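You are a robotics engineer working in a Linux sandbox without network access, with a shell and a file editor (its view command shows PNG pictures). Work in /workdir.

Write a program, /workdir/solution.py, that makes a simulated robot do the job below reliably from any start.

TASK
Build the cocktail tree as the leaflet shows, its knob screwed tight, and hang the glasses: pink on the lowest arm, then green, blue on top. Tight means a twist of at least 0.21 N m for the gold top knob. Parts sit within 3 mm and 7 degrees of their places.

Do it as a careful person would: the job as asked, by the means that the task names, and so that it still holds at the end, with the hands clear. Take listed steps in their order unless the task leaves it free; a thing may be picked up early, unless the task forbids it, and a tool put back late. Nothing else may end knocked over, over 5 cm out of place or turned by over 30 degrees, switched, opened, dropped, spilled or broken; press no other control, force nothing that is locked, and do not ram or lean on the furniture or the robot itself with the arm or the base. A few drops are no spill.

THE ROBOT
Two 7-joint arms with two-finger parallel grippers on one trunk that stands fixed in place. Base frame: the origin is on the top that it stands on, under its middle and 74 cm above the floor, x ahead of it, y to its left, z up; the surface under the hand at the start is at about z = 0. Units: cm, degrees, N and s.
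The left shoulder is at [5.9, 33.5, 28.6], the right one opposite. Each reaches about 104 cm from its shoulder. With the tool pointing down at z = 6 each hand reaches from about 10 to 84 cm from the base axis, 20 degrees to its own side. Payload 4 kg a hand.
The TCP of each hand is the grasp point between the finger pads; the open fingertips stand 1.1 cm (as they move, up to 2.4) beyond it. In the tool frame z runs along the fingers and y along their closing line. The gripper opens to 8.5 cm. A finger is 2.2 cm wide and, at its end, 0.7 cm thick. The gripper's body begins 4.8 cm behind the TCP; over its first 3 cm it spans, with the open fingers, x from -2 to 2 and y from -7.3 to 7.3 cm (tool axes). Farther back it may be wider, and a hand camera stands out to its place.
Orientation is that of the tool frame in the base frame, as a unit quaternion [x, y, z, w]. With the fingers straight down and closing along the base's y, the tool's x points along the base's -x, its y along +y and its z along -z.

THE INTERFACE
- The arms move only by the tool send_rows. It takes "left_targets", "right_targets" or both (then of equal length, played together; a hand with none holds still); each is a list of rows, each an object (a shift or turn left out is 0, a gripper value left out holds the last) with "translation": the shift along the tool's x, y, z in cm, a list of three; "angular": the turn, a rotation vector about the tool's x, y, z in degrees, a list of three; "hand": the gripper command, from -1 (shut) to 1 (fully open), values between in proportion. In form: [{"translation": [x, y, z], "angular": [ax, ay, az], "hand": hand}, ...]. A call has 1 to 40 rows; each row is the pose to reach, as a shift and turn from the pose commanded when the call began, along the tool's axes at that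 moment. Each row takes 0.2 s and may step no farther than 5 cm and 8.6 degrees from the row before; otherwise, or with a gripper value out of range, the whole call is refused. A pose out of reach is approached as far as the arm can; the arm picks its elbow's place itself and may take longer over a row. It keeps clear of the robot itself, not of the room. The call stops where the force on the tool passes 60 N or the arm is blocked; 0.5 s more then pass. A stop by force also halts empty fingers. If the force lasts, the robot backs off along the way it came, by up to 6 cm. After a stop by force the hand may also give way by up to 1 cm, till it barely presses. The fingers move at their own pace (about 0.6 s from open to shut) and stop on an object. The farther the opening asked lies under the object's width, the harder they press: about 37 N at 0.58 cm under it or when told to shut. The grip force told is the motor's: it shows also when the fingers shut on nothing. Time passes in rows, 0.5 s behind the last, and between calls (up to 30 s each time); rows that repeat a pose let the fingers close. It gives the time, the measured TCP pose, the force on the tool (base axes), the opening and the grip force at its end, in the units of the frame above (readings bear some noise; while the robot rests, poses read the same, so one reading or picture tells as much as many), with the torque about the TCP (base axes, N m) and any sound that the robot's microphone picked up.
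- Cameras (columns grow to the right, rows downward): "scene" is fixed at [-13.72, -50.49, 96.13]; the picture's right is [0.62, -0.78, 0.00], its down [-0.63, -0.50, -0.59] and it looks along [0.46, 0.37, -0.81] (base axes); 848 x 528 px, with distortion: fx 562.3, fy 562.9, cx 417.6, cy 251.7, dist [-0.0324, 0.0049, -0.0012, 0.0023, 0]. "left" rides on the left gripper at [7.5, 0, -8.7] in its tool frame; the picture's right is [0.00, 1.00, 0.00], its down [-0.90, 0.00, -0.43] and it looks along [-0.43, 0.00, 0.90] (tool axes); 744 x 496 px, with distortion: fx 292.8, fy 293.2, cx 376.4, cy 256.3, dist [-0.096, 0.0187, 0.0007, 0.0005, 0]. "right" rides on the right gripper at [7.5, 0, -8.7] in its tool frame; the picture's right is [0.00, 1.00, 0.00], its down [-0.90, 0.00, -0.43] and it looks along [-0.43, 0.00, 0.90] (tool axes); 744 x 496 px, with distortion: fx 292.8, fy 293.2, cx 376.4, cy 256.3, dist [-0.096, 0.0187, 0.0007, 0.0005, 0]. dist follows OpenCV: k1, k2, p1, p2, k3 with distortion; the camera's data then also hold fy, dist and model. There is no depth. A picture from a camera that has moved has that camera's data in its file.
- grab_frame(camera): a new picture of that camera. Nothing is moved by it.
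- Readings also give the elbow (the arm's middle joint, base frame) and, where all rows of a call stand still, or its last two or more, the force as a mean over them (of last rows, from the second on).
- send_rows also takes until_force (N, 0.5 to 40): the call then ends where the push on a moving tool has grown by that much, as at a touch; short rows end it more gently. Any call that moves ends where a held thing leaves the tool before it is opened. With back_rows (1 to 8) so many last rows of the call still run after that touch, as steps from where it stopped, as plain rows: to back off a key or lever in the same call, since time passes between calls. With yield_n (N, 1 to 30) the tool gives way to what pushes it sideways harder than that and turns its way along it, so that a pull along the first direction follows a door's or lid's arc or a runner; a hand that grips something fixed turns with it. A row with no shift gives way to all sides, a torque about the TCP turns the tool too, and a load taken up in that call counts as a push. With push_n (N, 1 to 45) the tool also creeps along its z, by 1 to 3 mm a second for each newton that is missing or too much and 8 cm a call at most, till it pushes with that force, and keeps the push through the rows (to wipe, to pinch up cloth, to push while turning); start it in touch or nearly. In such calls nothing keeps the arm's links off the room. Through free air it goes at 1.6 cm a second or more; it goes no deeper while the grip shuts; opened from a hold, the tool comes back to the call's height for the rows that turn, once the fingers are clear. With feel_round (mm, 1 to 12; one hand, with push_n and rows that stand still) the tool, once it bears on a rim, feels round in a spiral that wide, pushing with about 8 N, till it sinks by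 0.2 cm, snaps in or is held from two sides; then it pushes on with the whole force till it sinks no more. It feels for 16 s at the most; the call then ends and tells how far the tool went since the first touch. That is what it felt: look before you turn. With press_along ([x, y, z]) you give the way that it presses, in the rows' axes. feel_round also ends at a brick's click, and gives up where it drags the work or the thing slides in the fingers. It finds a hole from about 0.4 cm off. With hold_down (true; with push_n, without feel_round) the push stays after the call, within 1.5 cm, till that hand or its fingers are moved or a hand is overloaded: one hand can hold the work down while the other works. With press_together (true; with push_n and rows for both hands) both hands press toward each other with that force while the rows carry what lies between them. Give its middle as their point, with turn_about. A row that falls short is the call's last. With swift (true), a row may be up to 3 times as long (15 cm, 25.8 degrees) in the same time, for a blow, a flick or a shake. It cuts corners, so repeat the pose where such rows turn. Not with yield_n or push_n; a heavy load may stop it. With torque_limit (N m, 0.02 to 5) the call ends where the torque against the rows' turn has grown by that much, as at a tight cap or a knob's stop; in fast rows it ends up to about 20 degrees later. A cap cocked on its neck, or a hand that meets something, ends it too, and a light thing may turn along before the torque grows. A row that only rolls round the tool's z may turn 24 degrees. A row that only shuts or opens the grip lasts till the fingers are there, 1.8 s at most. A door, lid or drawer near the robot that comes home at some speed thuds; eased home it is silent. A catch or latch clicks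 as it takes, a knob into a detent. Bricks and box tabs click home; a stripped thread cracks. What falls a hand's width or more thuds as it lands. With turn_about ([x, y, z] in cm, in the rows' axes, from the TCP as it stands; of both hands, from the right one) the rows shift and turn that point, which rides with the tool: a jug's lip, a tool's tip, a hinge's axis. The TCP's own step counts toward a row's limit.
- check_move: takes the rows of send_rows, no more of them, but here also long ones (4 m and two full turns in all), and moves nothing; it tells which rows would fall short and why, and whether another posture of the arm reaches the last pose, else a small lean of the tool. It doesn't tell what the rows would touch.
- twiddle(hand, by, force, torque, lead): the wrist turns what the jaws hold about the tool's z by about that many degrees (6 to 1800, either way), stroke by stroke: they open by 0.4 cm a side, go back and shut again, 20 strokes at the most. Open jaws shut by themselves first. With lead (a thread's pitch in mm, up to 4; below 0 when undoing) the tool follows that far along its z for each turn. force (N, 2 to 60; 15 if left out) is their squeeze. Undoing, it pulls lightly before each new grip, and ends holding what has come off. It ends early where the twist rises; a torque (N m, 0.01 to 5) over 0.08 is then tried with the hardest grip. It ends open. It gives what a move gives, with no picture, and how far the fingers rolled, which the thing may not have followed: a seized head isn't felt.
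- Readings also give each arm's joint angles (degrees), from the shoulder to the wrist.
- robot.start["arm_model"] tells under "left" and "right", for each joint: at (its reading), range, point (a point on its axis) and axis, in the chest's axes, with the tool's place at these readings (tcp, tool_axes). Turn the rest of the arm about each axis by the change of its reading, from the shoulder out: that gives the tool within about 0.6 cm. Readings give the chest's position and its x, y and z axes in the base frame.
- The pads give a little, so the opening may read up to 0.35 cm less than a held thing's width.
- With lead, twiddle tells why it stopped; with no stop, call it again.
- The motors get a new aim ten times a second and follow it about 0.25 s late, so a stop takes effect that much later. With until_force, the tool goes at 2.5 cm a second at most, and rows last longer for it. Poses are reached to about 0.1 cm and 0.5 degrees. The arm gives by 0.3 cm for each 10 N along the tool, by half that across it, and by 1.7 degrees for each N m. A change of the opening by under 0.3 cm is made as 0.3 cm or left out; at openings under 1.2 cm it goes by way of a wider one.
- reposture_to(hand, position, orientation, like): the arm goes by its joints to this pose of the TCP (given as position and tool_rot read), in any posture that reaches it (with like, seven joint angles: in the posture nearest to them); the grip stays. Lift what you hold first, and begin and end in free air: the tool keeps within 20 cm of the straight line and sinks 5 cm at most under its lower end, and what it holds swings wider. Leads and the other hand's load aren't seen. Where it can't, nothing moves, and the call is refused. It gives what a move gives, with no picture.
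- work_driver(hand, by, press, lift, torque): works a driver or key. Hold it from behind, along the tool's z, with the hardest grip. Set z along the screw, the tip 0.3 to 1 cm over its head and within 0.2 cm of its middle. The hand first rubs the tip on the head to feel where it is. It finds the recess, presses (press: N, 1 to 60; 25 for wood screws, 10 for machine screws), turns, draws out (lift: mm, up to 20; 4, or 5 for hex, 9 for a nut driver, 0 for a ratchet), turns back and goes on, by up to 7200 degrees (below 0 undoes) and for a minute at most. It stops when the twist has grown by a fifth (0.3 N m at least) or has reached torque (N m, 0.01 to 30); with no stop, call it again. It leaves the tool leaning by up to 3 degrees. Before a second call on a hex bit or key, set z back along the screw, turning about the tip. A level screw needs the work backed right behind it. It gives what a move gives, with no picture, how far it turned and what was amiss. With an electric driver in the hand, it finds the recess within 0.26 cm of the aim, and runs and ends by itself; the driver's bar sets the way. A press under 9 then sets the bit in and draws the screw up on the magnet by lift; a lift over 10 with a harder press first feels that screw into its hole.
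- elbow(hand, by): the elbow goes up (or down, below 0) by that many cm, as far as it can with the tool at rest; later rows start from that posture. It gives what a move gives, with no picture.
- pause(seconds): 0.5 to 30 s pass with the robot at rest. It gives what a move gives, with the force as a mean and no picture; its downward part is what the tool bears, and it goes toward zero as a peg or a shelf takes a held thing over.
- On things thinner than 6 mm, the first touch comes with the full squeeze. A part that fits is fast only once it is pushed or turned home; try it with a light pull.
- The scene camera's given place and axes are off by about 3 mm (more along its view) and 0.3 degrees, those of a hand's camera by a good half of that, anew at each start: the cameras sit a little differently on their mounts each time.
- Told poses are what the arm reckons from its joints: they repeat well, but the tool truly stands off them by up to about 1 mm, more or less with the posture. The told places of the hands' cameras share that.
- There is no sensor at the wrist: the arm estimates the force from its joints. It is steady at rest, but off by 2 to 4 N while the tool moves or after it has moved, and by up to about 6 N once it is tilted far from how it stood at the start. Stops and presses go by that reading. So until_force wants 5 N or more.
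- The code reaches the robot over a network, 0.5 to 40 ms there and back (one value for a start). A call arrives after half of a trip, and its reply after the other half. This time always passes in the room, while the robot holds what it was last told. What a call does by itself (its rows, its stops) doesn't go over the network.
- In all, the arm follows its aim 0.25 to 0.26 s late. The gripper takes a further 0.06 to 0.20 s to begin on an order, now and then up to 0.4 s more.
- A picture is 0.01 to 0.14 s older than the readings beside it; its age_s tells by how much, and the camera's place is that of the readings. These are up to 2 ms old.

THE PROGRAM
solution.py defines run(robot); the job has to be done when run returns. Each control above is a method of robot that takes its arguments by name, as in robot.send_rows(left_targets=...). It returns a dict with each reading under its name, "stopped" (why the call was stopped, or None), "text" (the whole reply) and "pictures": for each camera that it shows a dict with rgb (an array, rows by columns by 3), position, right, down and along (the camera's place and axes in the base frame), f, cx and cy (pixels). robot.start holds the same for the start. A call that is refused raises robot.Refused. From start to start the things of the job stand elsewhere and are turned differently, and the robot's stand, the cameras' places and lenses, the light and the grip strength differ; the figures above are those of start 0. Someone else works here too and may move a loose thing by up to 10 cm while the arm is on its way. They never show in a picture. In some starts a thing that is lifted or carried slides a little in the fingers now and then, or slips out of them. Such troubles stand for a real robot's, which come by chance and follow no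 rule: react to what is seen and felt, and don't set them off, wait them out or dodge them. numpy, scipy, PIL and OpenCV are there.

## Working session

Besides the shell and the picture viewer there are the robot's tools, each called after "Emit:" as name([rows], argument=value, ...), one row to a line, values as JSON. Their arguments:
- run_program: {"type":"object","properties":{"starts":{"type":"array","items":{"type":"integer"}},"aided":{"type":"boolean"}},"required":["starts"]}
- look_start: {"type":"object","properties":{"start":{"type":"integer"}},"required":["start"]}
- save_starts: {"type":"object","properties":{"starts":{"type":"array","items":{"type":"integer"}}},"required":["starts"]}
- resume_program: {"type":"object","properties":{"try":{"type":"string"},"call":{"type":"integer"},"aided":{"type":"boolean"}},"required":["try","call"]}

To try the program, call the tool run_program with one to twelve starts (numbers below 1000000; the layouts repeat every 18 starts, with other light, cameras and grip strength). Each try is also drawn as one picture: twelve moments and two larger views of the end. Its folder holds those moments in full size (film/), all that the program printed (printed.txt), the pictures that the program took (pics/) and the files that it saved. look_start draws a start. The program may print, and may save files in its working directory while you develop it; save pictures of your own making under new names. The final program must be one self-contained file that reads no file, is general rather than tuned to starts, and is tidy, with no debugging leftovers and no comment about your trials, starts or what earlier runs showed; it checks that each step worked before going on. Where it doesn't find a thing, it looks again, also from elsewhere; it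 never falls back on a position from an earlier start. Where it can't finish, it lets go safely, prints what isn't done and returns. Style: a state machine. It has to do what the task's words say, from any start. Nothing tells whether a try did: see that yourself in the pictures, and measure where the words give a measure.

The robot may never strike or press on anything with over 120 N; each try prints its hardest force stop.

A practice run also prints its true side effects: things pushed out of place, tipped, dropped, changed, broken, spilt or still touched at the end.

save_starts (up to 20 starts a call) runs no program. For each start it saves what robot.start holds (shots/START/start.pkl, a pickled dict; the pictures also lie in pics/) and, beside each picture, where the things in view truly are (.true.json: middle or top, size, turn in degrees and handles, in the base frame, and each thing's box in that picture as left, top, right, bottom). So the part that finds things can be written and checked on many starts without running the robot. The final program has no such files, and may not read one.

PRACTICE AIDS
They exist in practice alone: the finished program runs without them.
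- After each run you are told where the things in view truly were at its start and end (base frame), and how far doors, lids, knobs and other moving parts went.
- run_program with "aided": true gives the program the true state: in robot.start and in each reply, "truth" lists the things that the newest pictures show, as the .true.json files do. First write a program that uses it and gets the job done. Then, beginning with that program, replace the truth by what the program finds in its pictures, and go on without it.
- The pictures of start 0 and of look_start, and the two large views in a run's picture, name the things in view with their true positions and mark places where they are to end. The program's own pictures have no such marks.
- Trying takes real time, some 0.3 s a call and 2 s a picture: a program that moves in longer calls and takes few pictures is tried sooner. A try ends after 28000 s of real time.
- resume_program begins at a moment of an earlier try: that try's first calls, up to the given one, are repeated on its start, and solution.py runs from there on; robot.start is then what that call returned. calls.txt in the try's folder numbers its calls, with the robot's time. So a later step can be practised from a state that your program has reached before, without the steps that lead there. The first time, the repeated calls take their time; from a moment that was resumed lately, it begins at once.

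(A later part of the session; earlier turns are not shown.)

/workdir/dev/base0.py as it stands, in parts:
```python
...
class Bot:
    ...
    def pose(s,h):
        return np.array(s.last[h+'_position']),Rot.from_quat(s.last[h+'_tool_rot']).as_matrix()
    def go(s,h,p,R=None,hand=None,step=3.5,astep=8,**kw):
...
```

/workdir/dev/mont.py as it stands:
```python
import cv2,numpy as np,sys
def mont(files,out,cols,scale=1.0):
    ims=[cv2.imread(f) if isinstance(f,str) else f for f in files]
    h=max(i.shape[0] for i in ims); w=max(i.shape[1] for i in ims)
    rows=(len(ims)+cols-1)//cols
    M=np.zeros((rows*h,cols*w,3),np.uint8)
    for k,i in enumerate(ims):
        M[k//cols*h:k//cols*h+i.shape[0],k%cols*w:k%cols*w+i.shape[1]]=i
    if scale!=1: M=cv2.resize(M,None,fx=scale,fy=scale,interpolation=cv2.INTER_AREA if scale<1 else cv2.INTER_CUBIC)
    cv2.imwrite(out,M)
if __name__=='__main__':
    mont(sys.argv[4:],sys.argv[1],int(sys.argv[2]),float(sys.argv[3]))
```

```bash
cd /workdir; D=$(ls -d runs/* | tail -1); grep -i 'stop\|refus' $D/printed.txt | cut -c1-260; python3 - $D <<'E'
import sys,pickle,cv2
sys.path.insert(0,'dev')
from mont import mont
D=sys.argv[1]
def L(n,c='right'): return cv2.rotate(pickle.load(open(f'{D}/{n}_{c}.pkl','rb'))['pictures'][c]['rgb'][:,:,::-1].copy(),cv2.ROTATE_180)
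mont([L(n) for n in ['post_a','post_b','post_c','post_d','post_e','sp_a','kn_a','gl_a']]+[L('arm_a','left')],'pics/a.png',3,0.88)
mont([L(f'grip{y}_{g}') for y in (180,270) for g in (1,0.5,-0.4)],'pics/b.png',3,0.7)
E
```

```text
(no output)
```

View /workdir/pics/a.png

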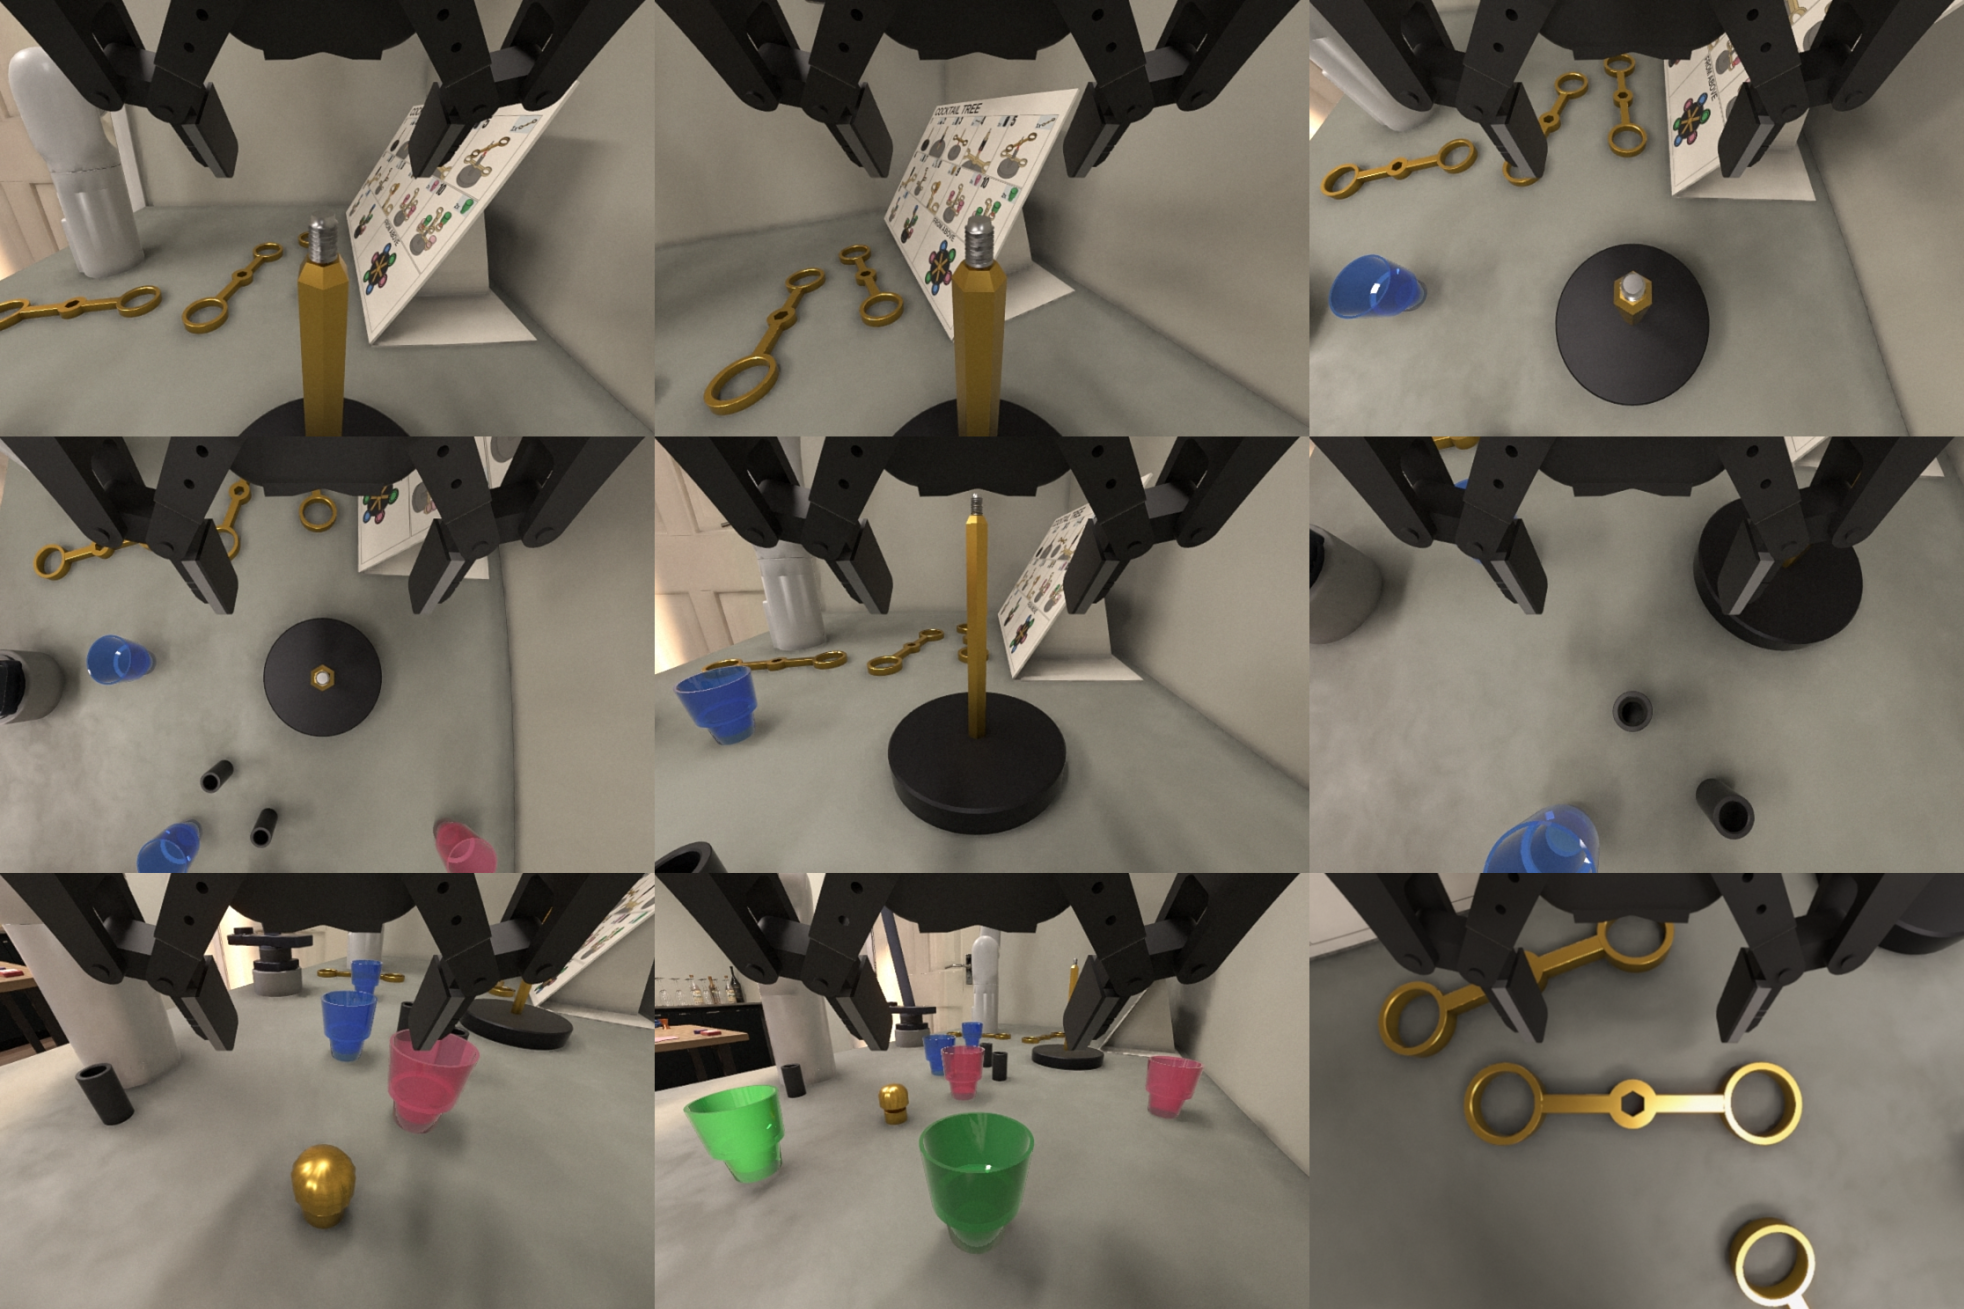

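View /workdir/pics/b.png

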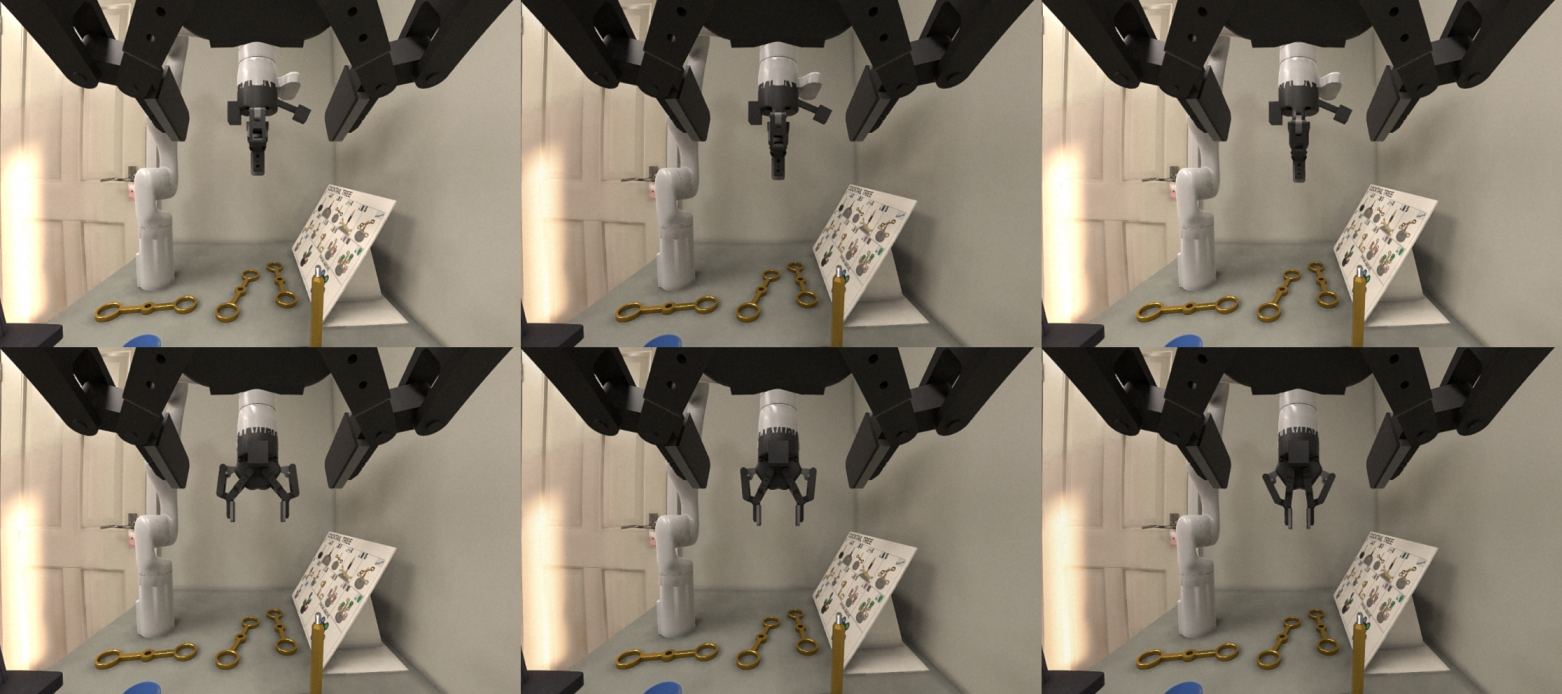

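```bash
cd /workdir; cat > dev/rect.py <<'E'
import numpy as np,cv2,pickle
def proj(pic,P):
    P=np.asarray(P,float)-pic['position']
    z=P@pic['along']; x=P@pic['right']/z; y=P@pic['down']/z
    k1,k2,p1,p2,k3=pic['dist']; r2=x*x+y*y; g=1+k1*r2+k2*r2*r2
    return np.stack([pic['cx']+pic['f']*(x*g+2*p1*x*y+p2*(r2+2*x*x)),pic['cy']+pic['fy']*(y*g+p1*(r2+2*y*y)+2*p2*x*y)],-1)
def rect(pic,o,ex,ey,xr,yr,s,grid=1,gamma=0.7):
    xs=np.arange(xr[0],xr[1],1/s); ys=np.arange(yr[1],yr[0],-1/s)
    X,Y=np.meshgrid(xs,ys); P=np.array(o)+X[...,None]*np.array(ex)+Y[...,None]*np.array(ey)
    uv=proj(pic,P).astype(np.float32)
    im=cv2.remap(pic['rgb'][:,:,::-1].copy(),uv[...,0],uv[...,1],cv2.INTER_CUBIC)
    im=(255*(im/255.)**gamma).astype(np.uint8); g=im.copy()
    for x in np.arange(np.ceil(xr[0]/grid)*grid,xr[1],grid):
        c=int(round((x-xr[0])*s)); cv2.line(g,(c,0),(c,im.shape[0]),(255,255,0),1); cv2.putText(im,f'{x:g}',(c+2,12),0,0.4,(0,0,255),1);cv2.putText(g,f'{x:g}',(c+2,12),0,0.4,(0,0,255),1)
    for y in np.arange(np.ceil(yr[0]/grid)*grid,yr[1],grid):
        c=int(round((yr[1]-y)*s)); cv2.line(g,(0,c),(im.shape[1],c),(255,255,0),1); cv2.putText(im,f'{y:g}',(2,c-2),0,0.4,(0,0,255),1);cv2.putText(g,f'{y:g}',(2,c-2),0,0.4,(0,0,255),1)
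    return cv2.addWeighted(im,0.7,g,0.3,0)
def side(pic,xy,xr,zr,s,grid=1):
    d=np.array(xy)-pic['position'][:2]; d/=np.linalg.norm(d)
    return rect(pic,[*xy,0],[d[1],-d[0],0],[0,0,1],xr,zr,s,grid)
def top(pic,xyz,r,s,grid=1,yaw=0,ry=None):
    c,n=np.cos(np.radians(yaw)),np.sin(np.radians(yaw)); ry=ry or r
    return rect(pic,xyz,[c,n,0],[-n,c,0],(-r,r),(-ry,ry),s,grid)
E
python3 - <<'E'
import sys,pickle,cv2
sys.path.insert(0,'dev')
from mont import mont
from rect import *
D='runs/004_start0'
def L(n,c='right'): return pickle.load(open(f'{D}/{n}_{c}.pkl','rb'))['pictures'][c]
a=[side(L('post_a'),(42.7,1.9),(-2,2),(17.5,21.5),120,0.5),side(L('post_b'),(42.7,1.9),(-2,2),(17.5,21.5),120,0.5),top(L('post_c'),(42.7,1.9,18.8),2,120,0.5),top(L('sp_a'),(29.6,-10.6,4.5),2,120,0.5),
side(L('kn_a'),(32,-36.4),(-3,3),(-1,5),80,0.5),side(L('gl_a'),(32,-36.4),(-3,3),(-1,5),80,0.5),side(L('gl_a'),(34.6,-26.3),(-4,4),(-0.5,7.5),60),top(L('arm_a','left'),(30.4,28.7,1.2),2,120,0.5,-106)]
mont(a,'pics/a.png',4)
b=[rect(L('grip180_1'),(35,14,33),(1,0,0),(0,0,1),(-10,12),(-4,22),24,2),rect(L('grip270_1'),(35,14,33),(1,0,0),(0,0,1),(-11,11),(-4,22),24,2),rect(L('grip270_-0.4'),(35,14,33),(1,0,0),(0,0,1),(-11,11),(-4,22),24,2)]
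b=np.hstack(b); c=top(L('arm_a','left'),(30.4,28.7,1.2),12,66,1,-106,3)
cv2.imwrite('pics/b.png',np.vstack([b[:,:1584],c[:,:1584]]))
E
```

```text
(no output)
```

View /workdir/pics/a.png

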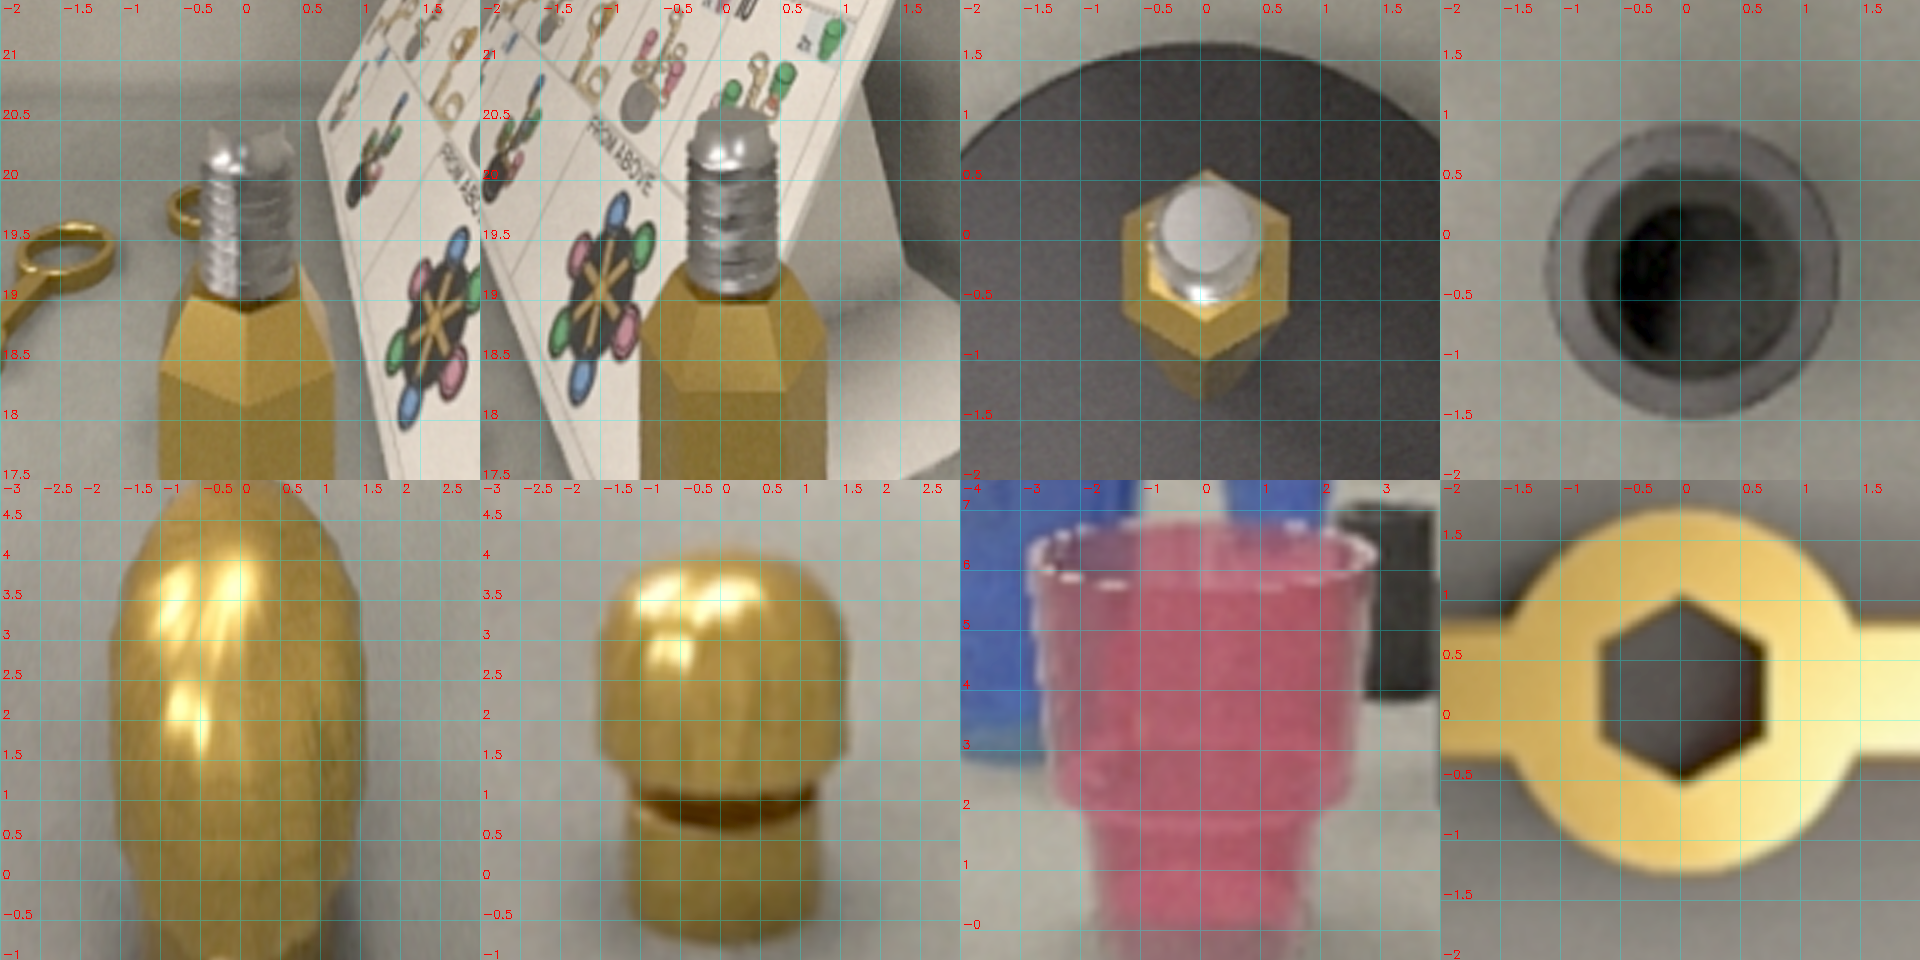

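View /workdir/pics/b.png

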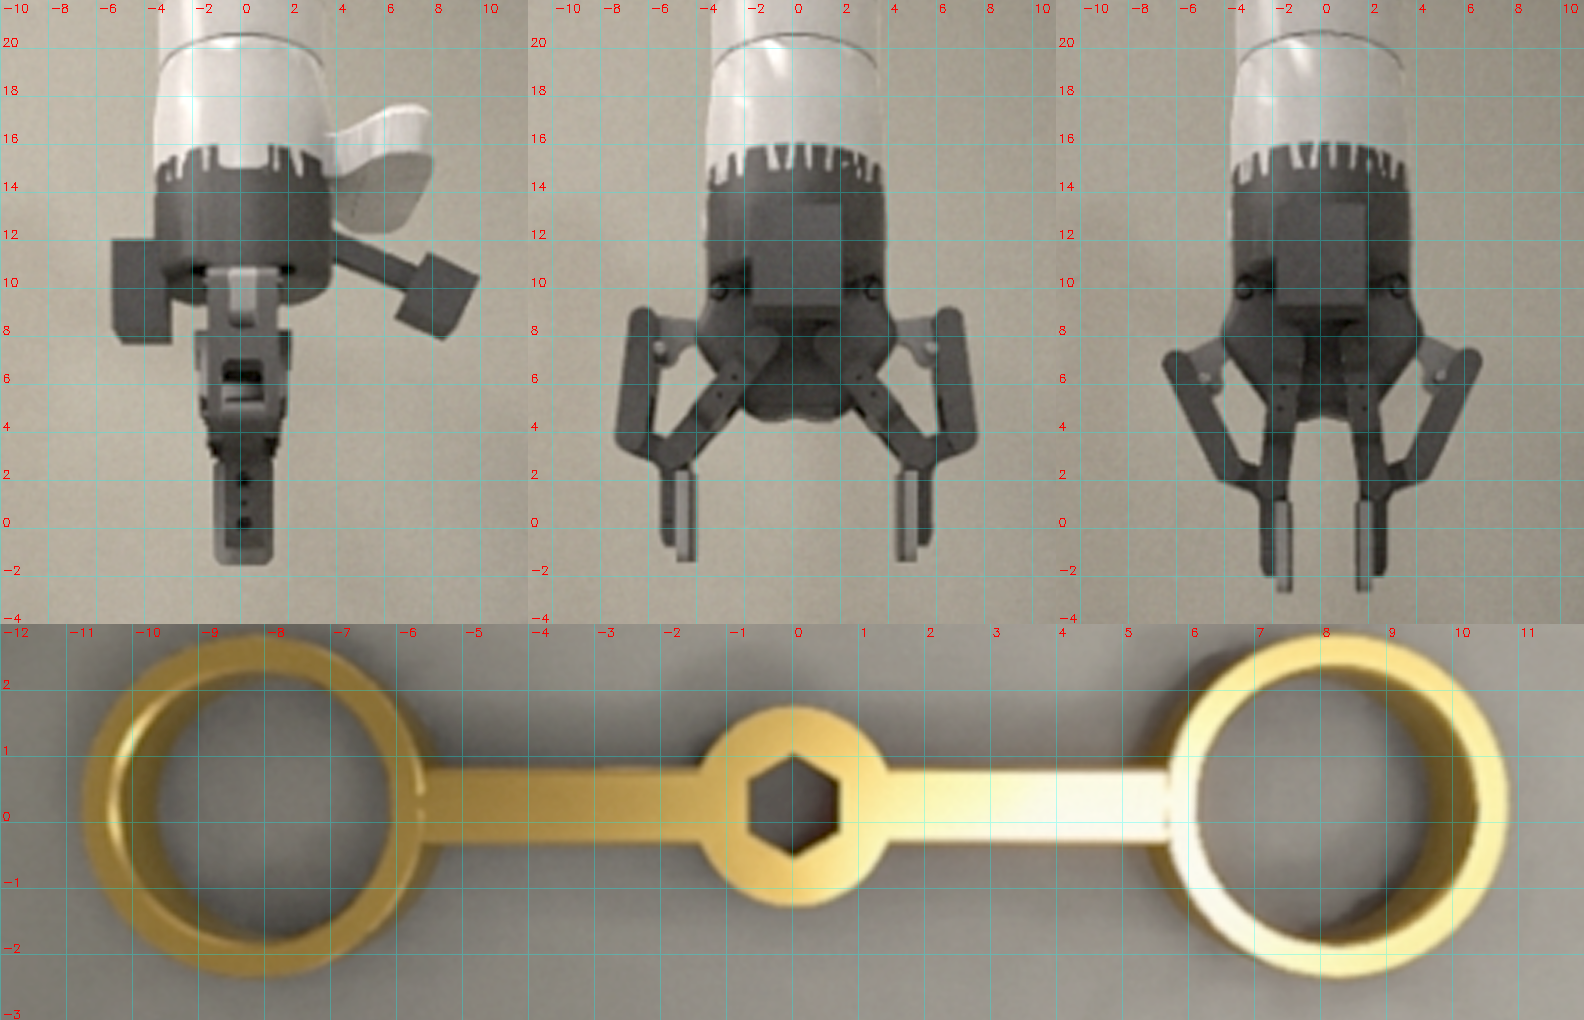

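```bash
cd /workdir; python3 - <<'E'
import sys,pickle,cv2
sys.path.insert(0,'dev')
from mont import mont
from rect import *
ims=[]
for s in (0,1,9,11,15,17):
    st=pickle.load(open(f'shots/{s}/start.pkl','rb'))
    import json
    T=json.load(open(f'shots/{s}/pics/000_scene.true.json'))['things']
    y0=[t for t in T if t['name']=='tree base'][0]['centre'][1]
    y0=round(y0/10)*10
    ims.append(rect(st['pictures']['scene'],(0,0,0),(0,-1,0),(1,0,0),(-y0-85,-y0+115),(-25,85),4.7,10))
mont(ims,'pics/a.png',2)
E
```

```text
(no output)
```

View /workdir/pics/a.png

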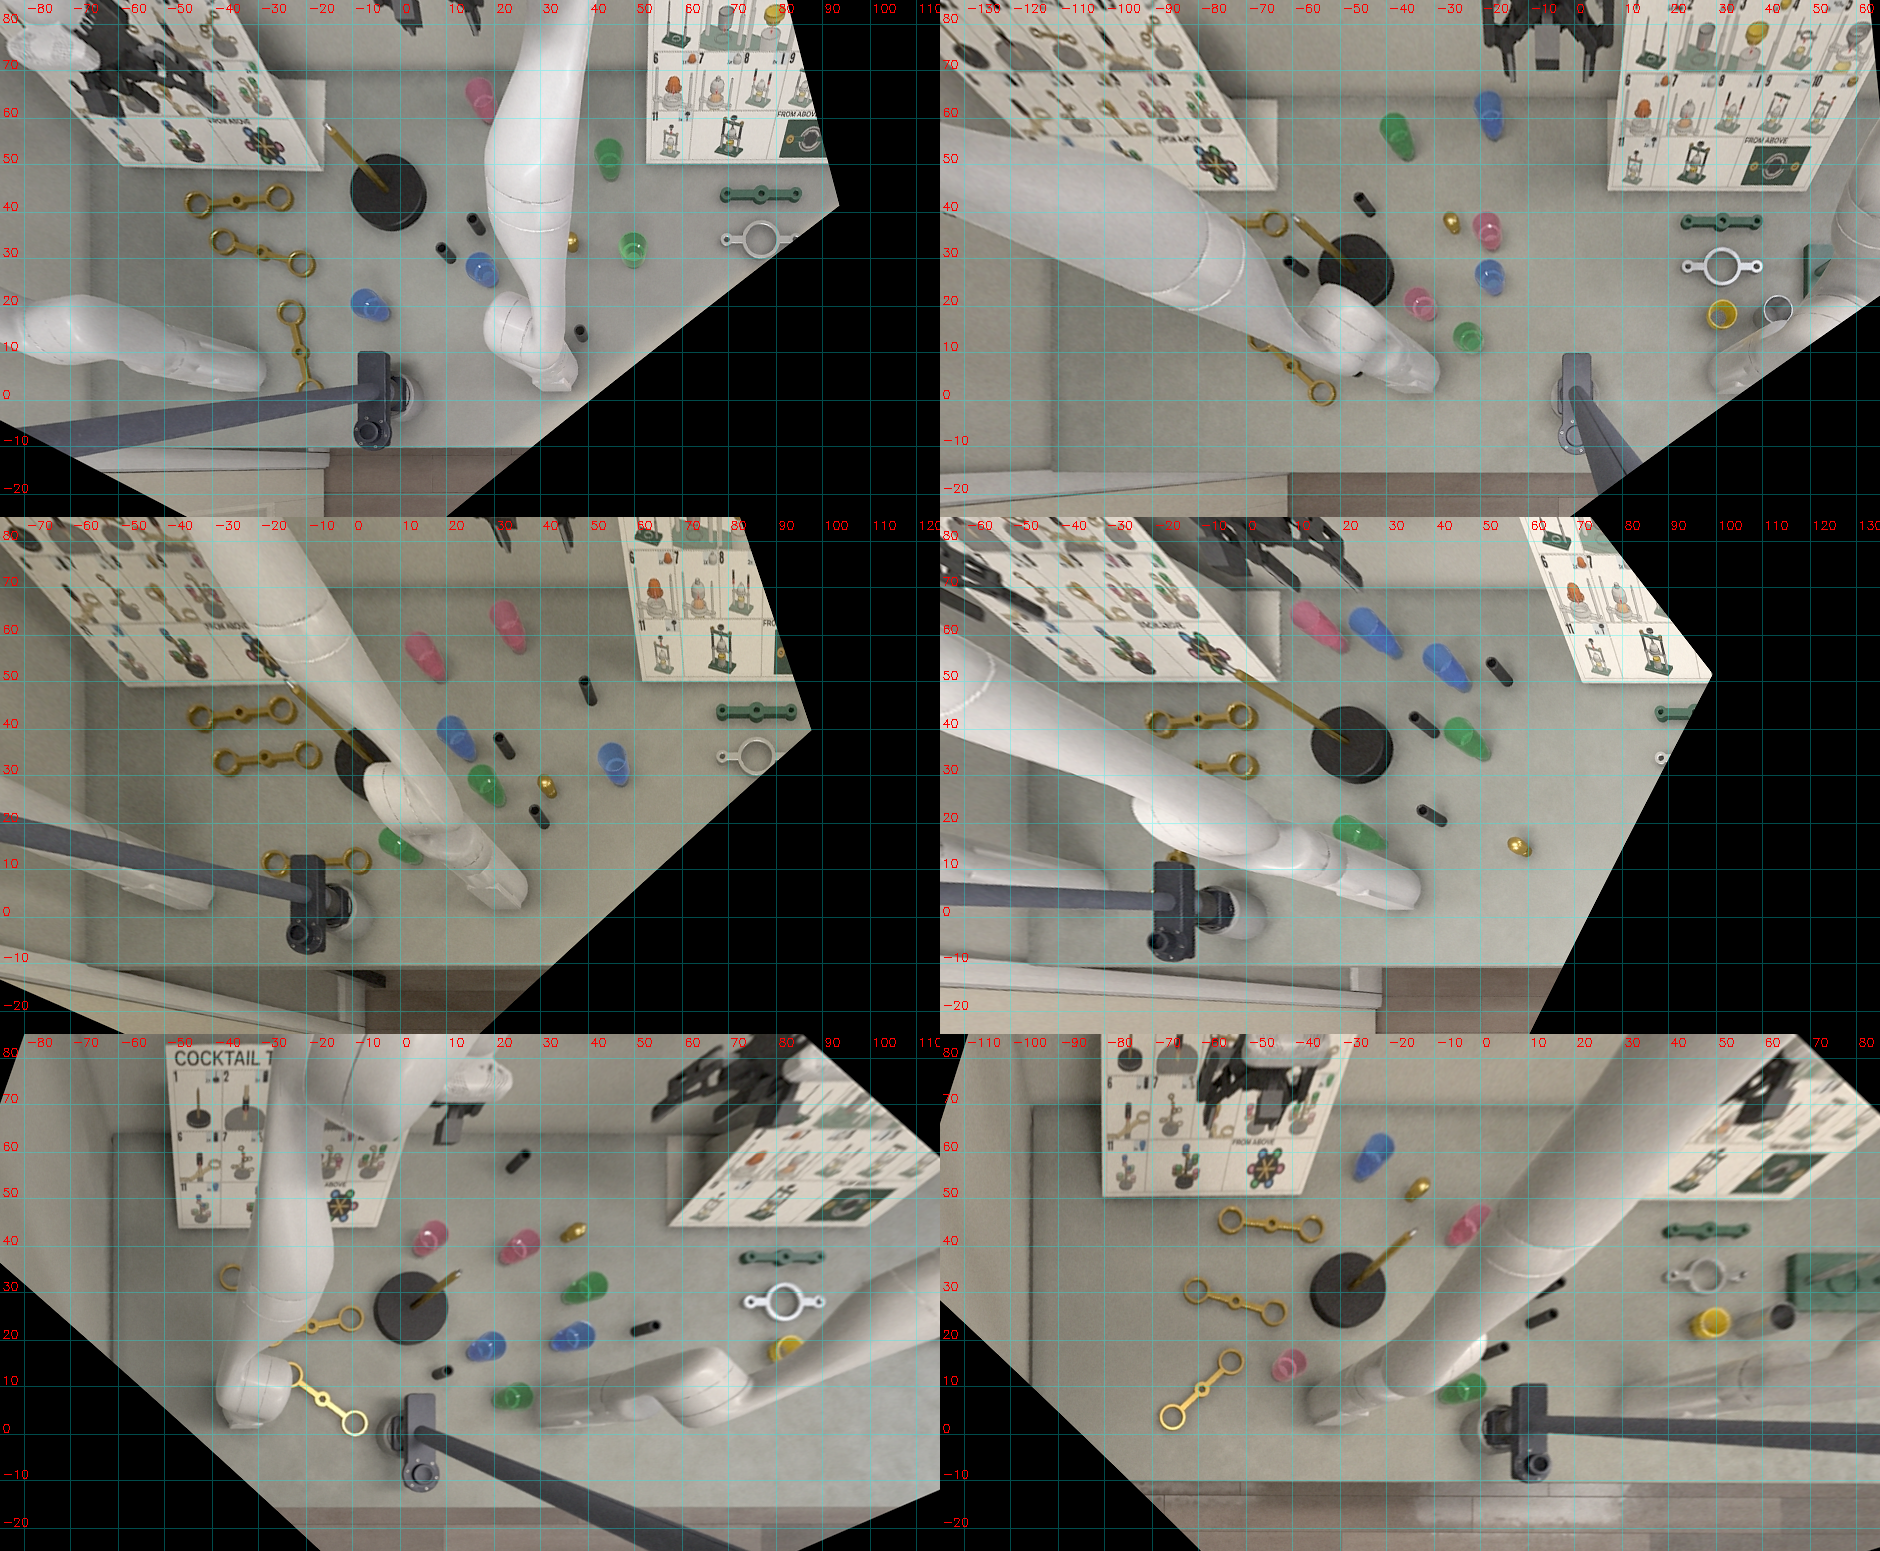

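```bash
cd /workdir; python3 - <<'E'
import sys,pickle,cv2
sys.path.insert(0,'dev')
from mont import mont
from rect import *
S=lambda s: pickle.load(open(f'shots/{s}/start.pkl','rb'))['pictures']['scene']
def L(n,c='right'): return pickle.load(open(f'runs/004_start0/{n}_{c}.pkl','rb'))['pictures'][c]
a=rect(S(10),(0,0,0),(1,0,0),(0,0,1),(-14,14),(-3,22),16,2)
b=rect(L('kn_a'),(0,0,0),(1,0,0),(0,0,1),(-14,14),(-3,22),16,2)
c=rect(S(13),(0,0,0),(1,0,0),(0,0,1),(-25,25),(0,100),8,10)
d=rect(S(10),(0,-33,0),(1,0,0),(0,0,1),(-8,20),(-5,45),16,2)
e=rect(S(0),(0,0,12.5),(1,0,0),(0,1,0),(-14,14),(-12.5,12.5),16,2)
f=rect(S(1),(0,0,12.5),(1,0,0),(0,1,0),(-14,14),(-12.5,12.5),16,2)
cv2.imwrite('pics/a.png',np.hstack([np.vstack([a,b]),np.vstack([e,f]),c,d]))
acc=[]
for s in range(18):
    st=pickle.load(open(f'shots/{s}/start.pkl','rb'))
    for c in ('left','right'):
        g=st['pictures'][c]['rgb'].astype(float).mean(2)
        acc.append(g<0.42*np.median(g[:300]))
m=np.mean(acc,0)
cv2.imwrite('pics/b.png',cv2.resize((255*m[270:]).astype(np.uint8),None,fx=2,fy=2))
E
```

```text
(no output)
```

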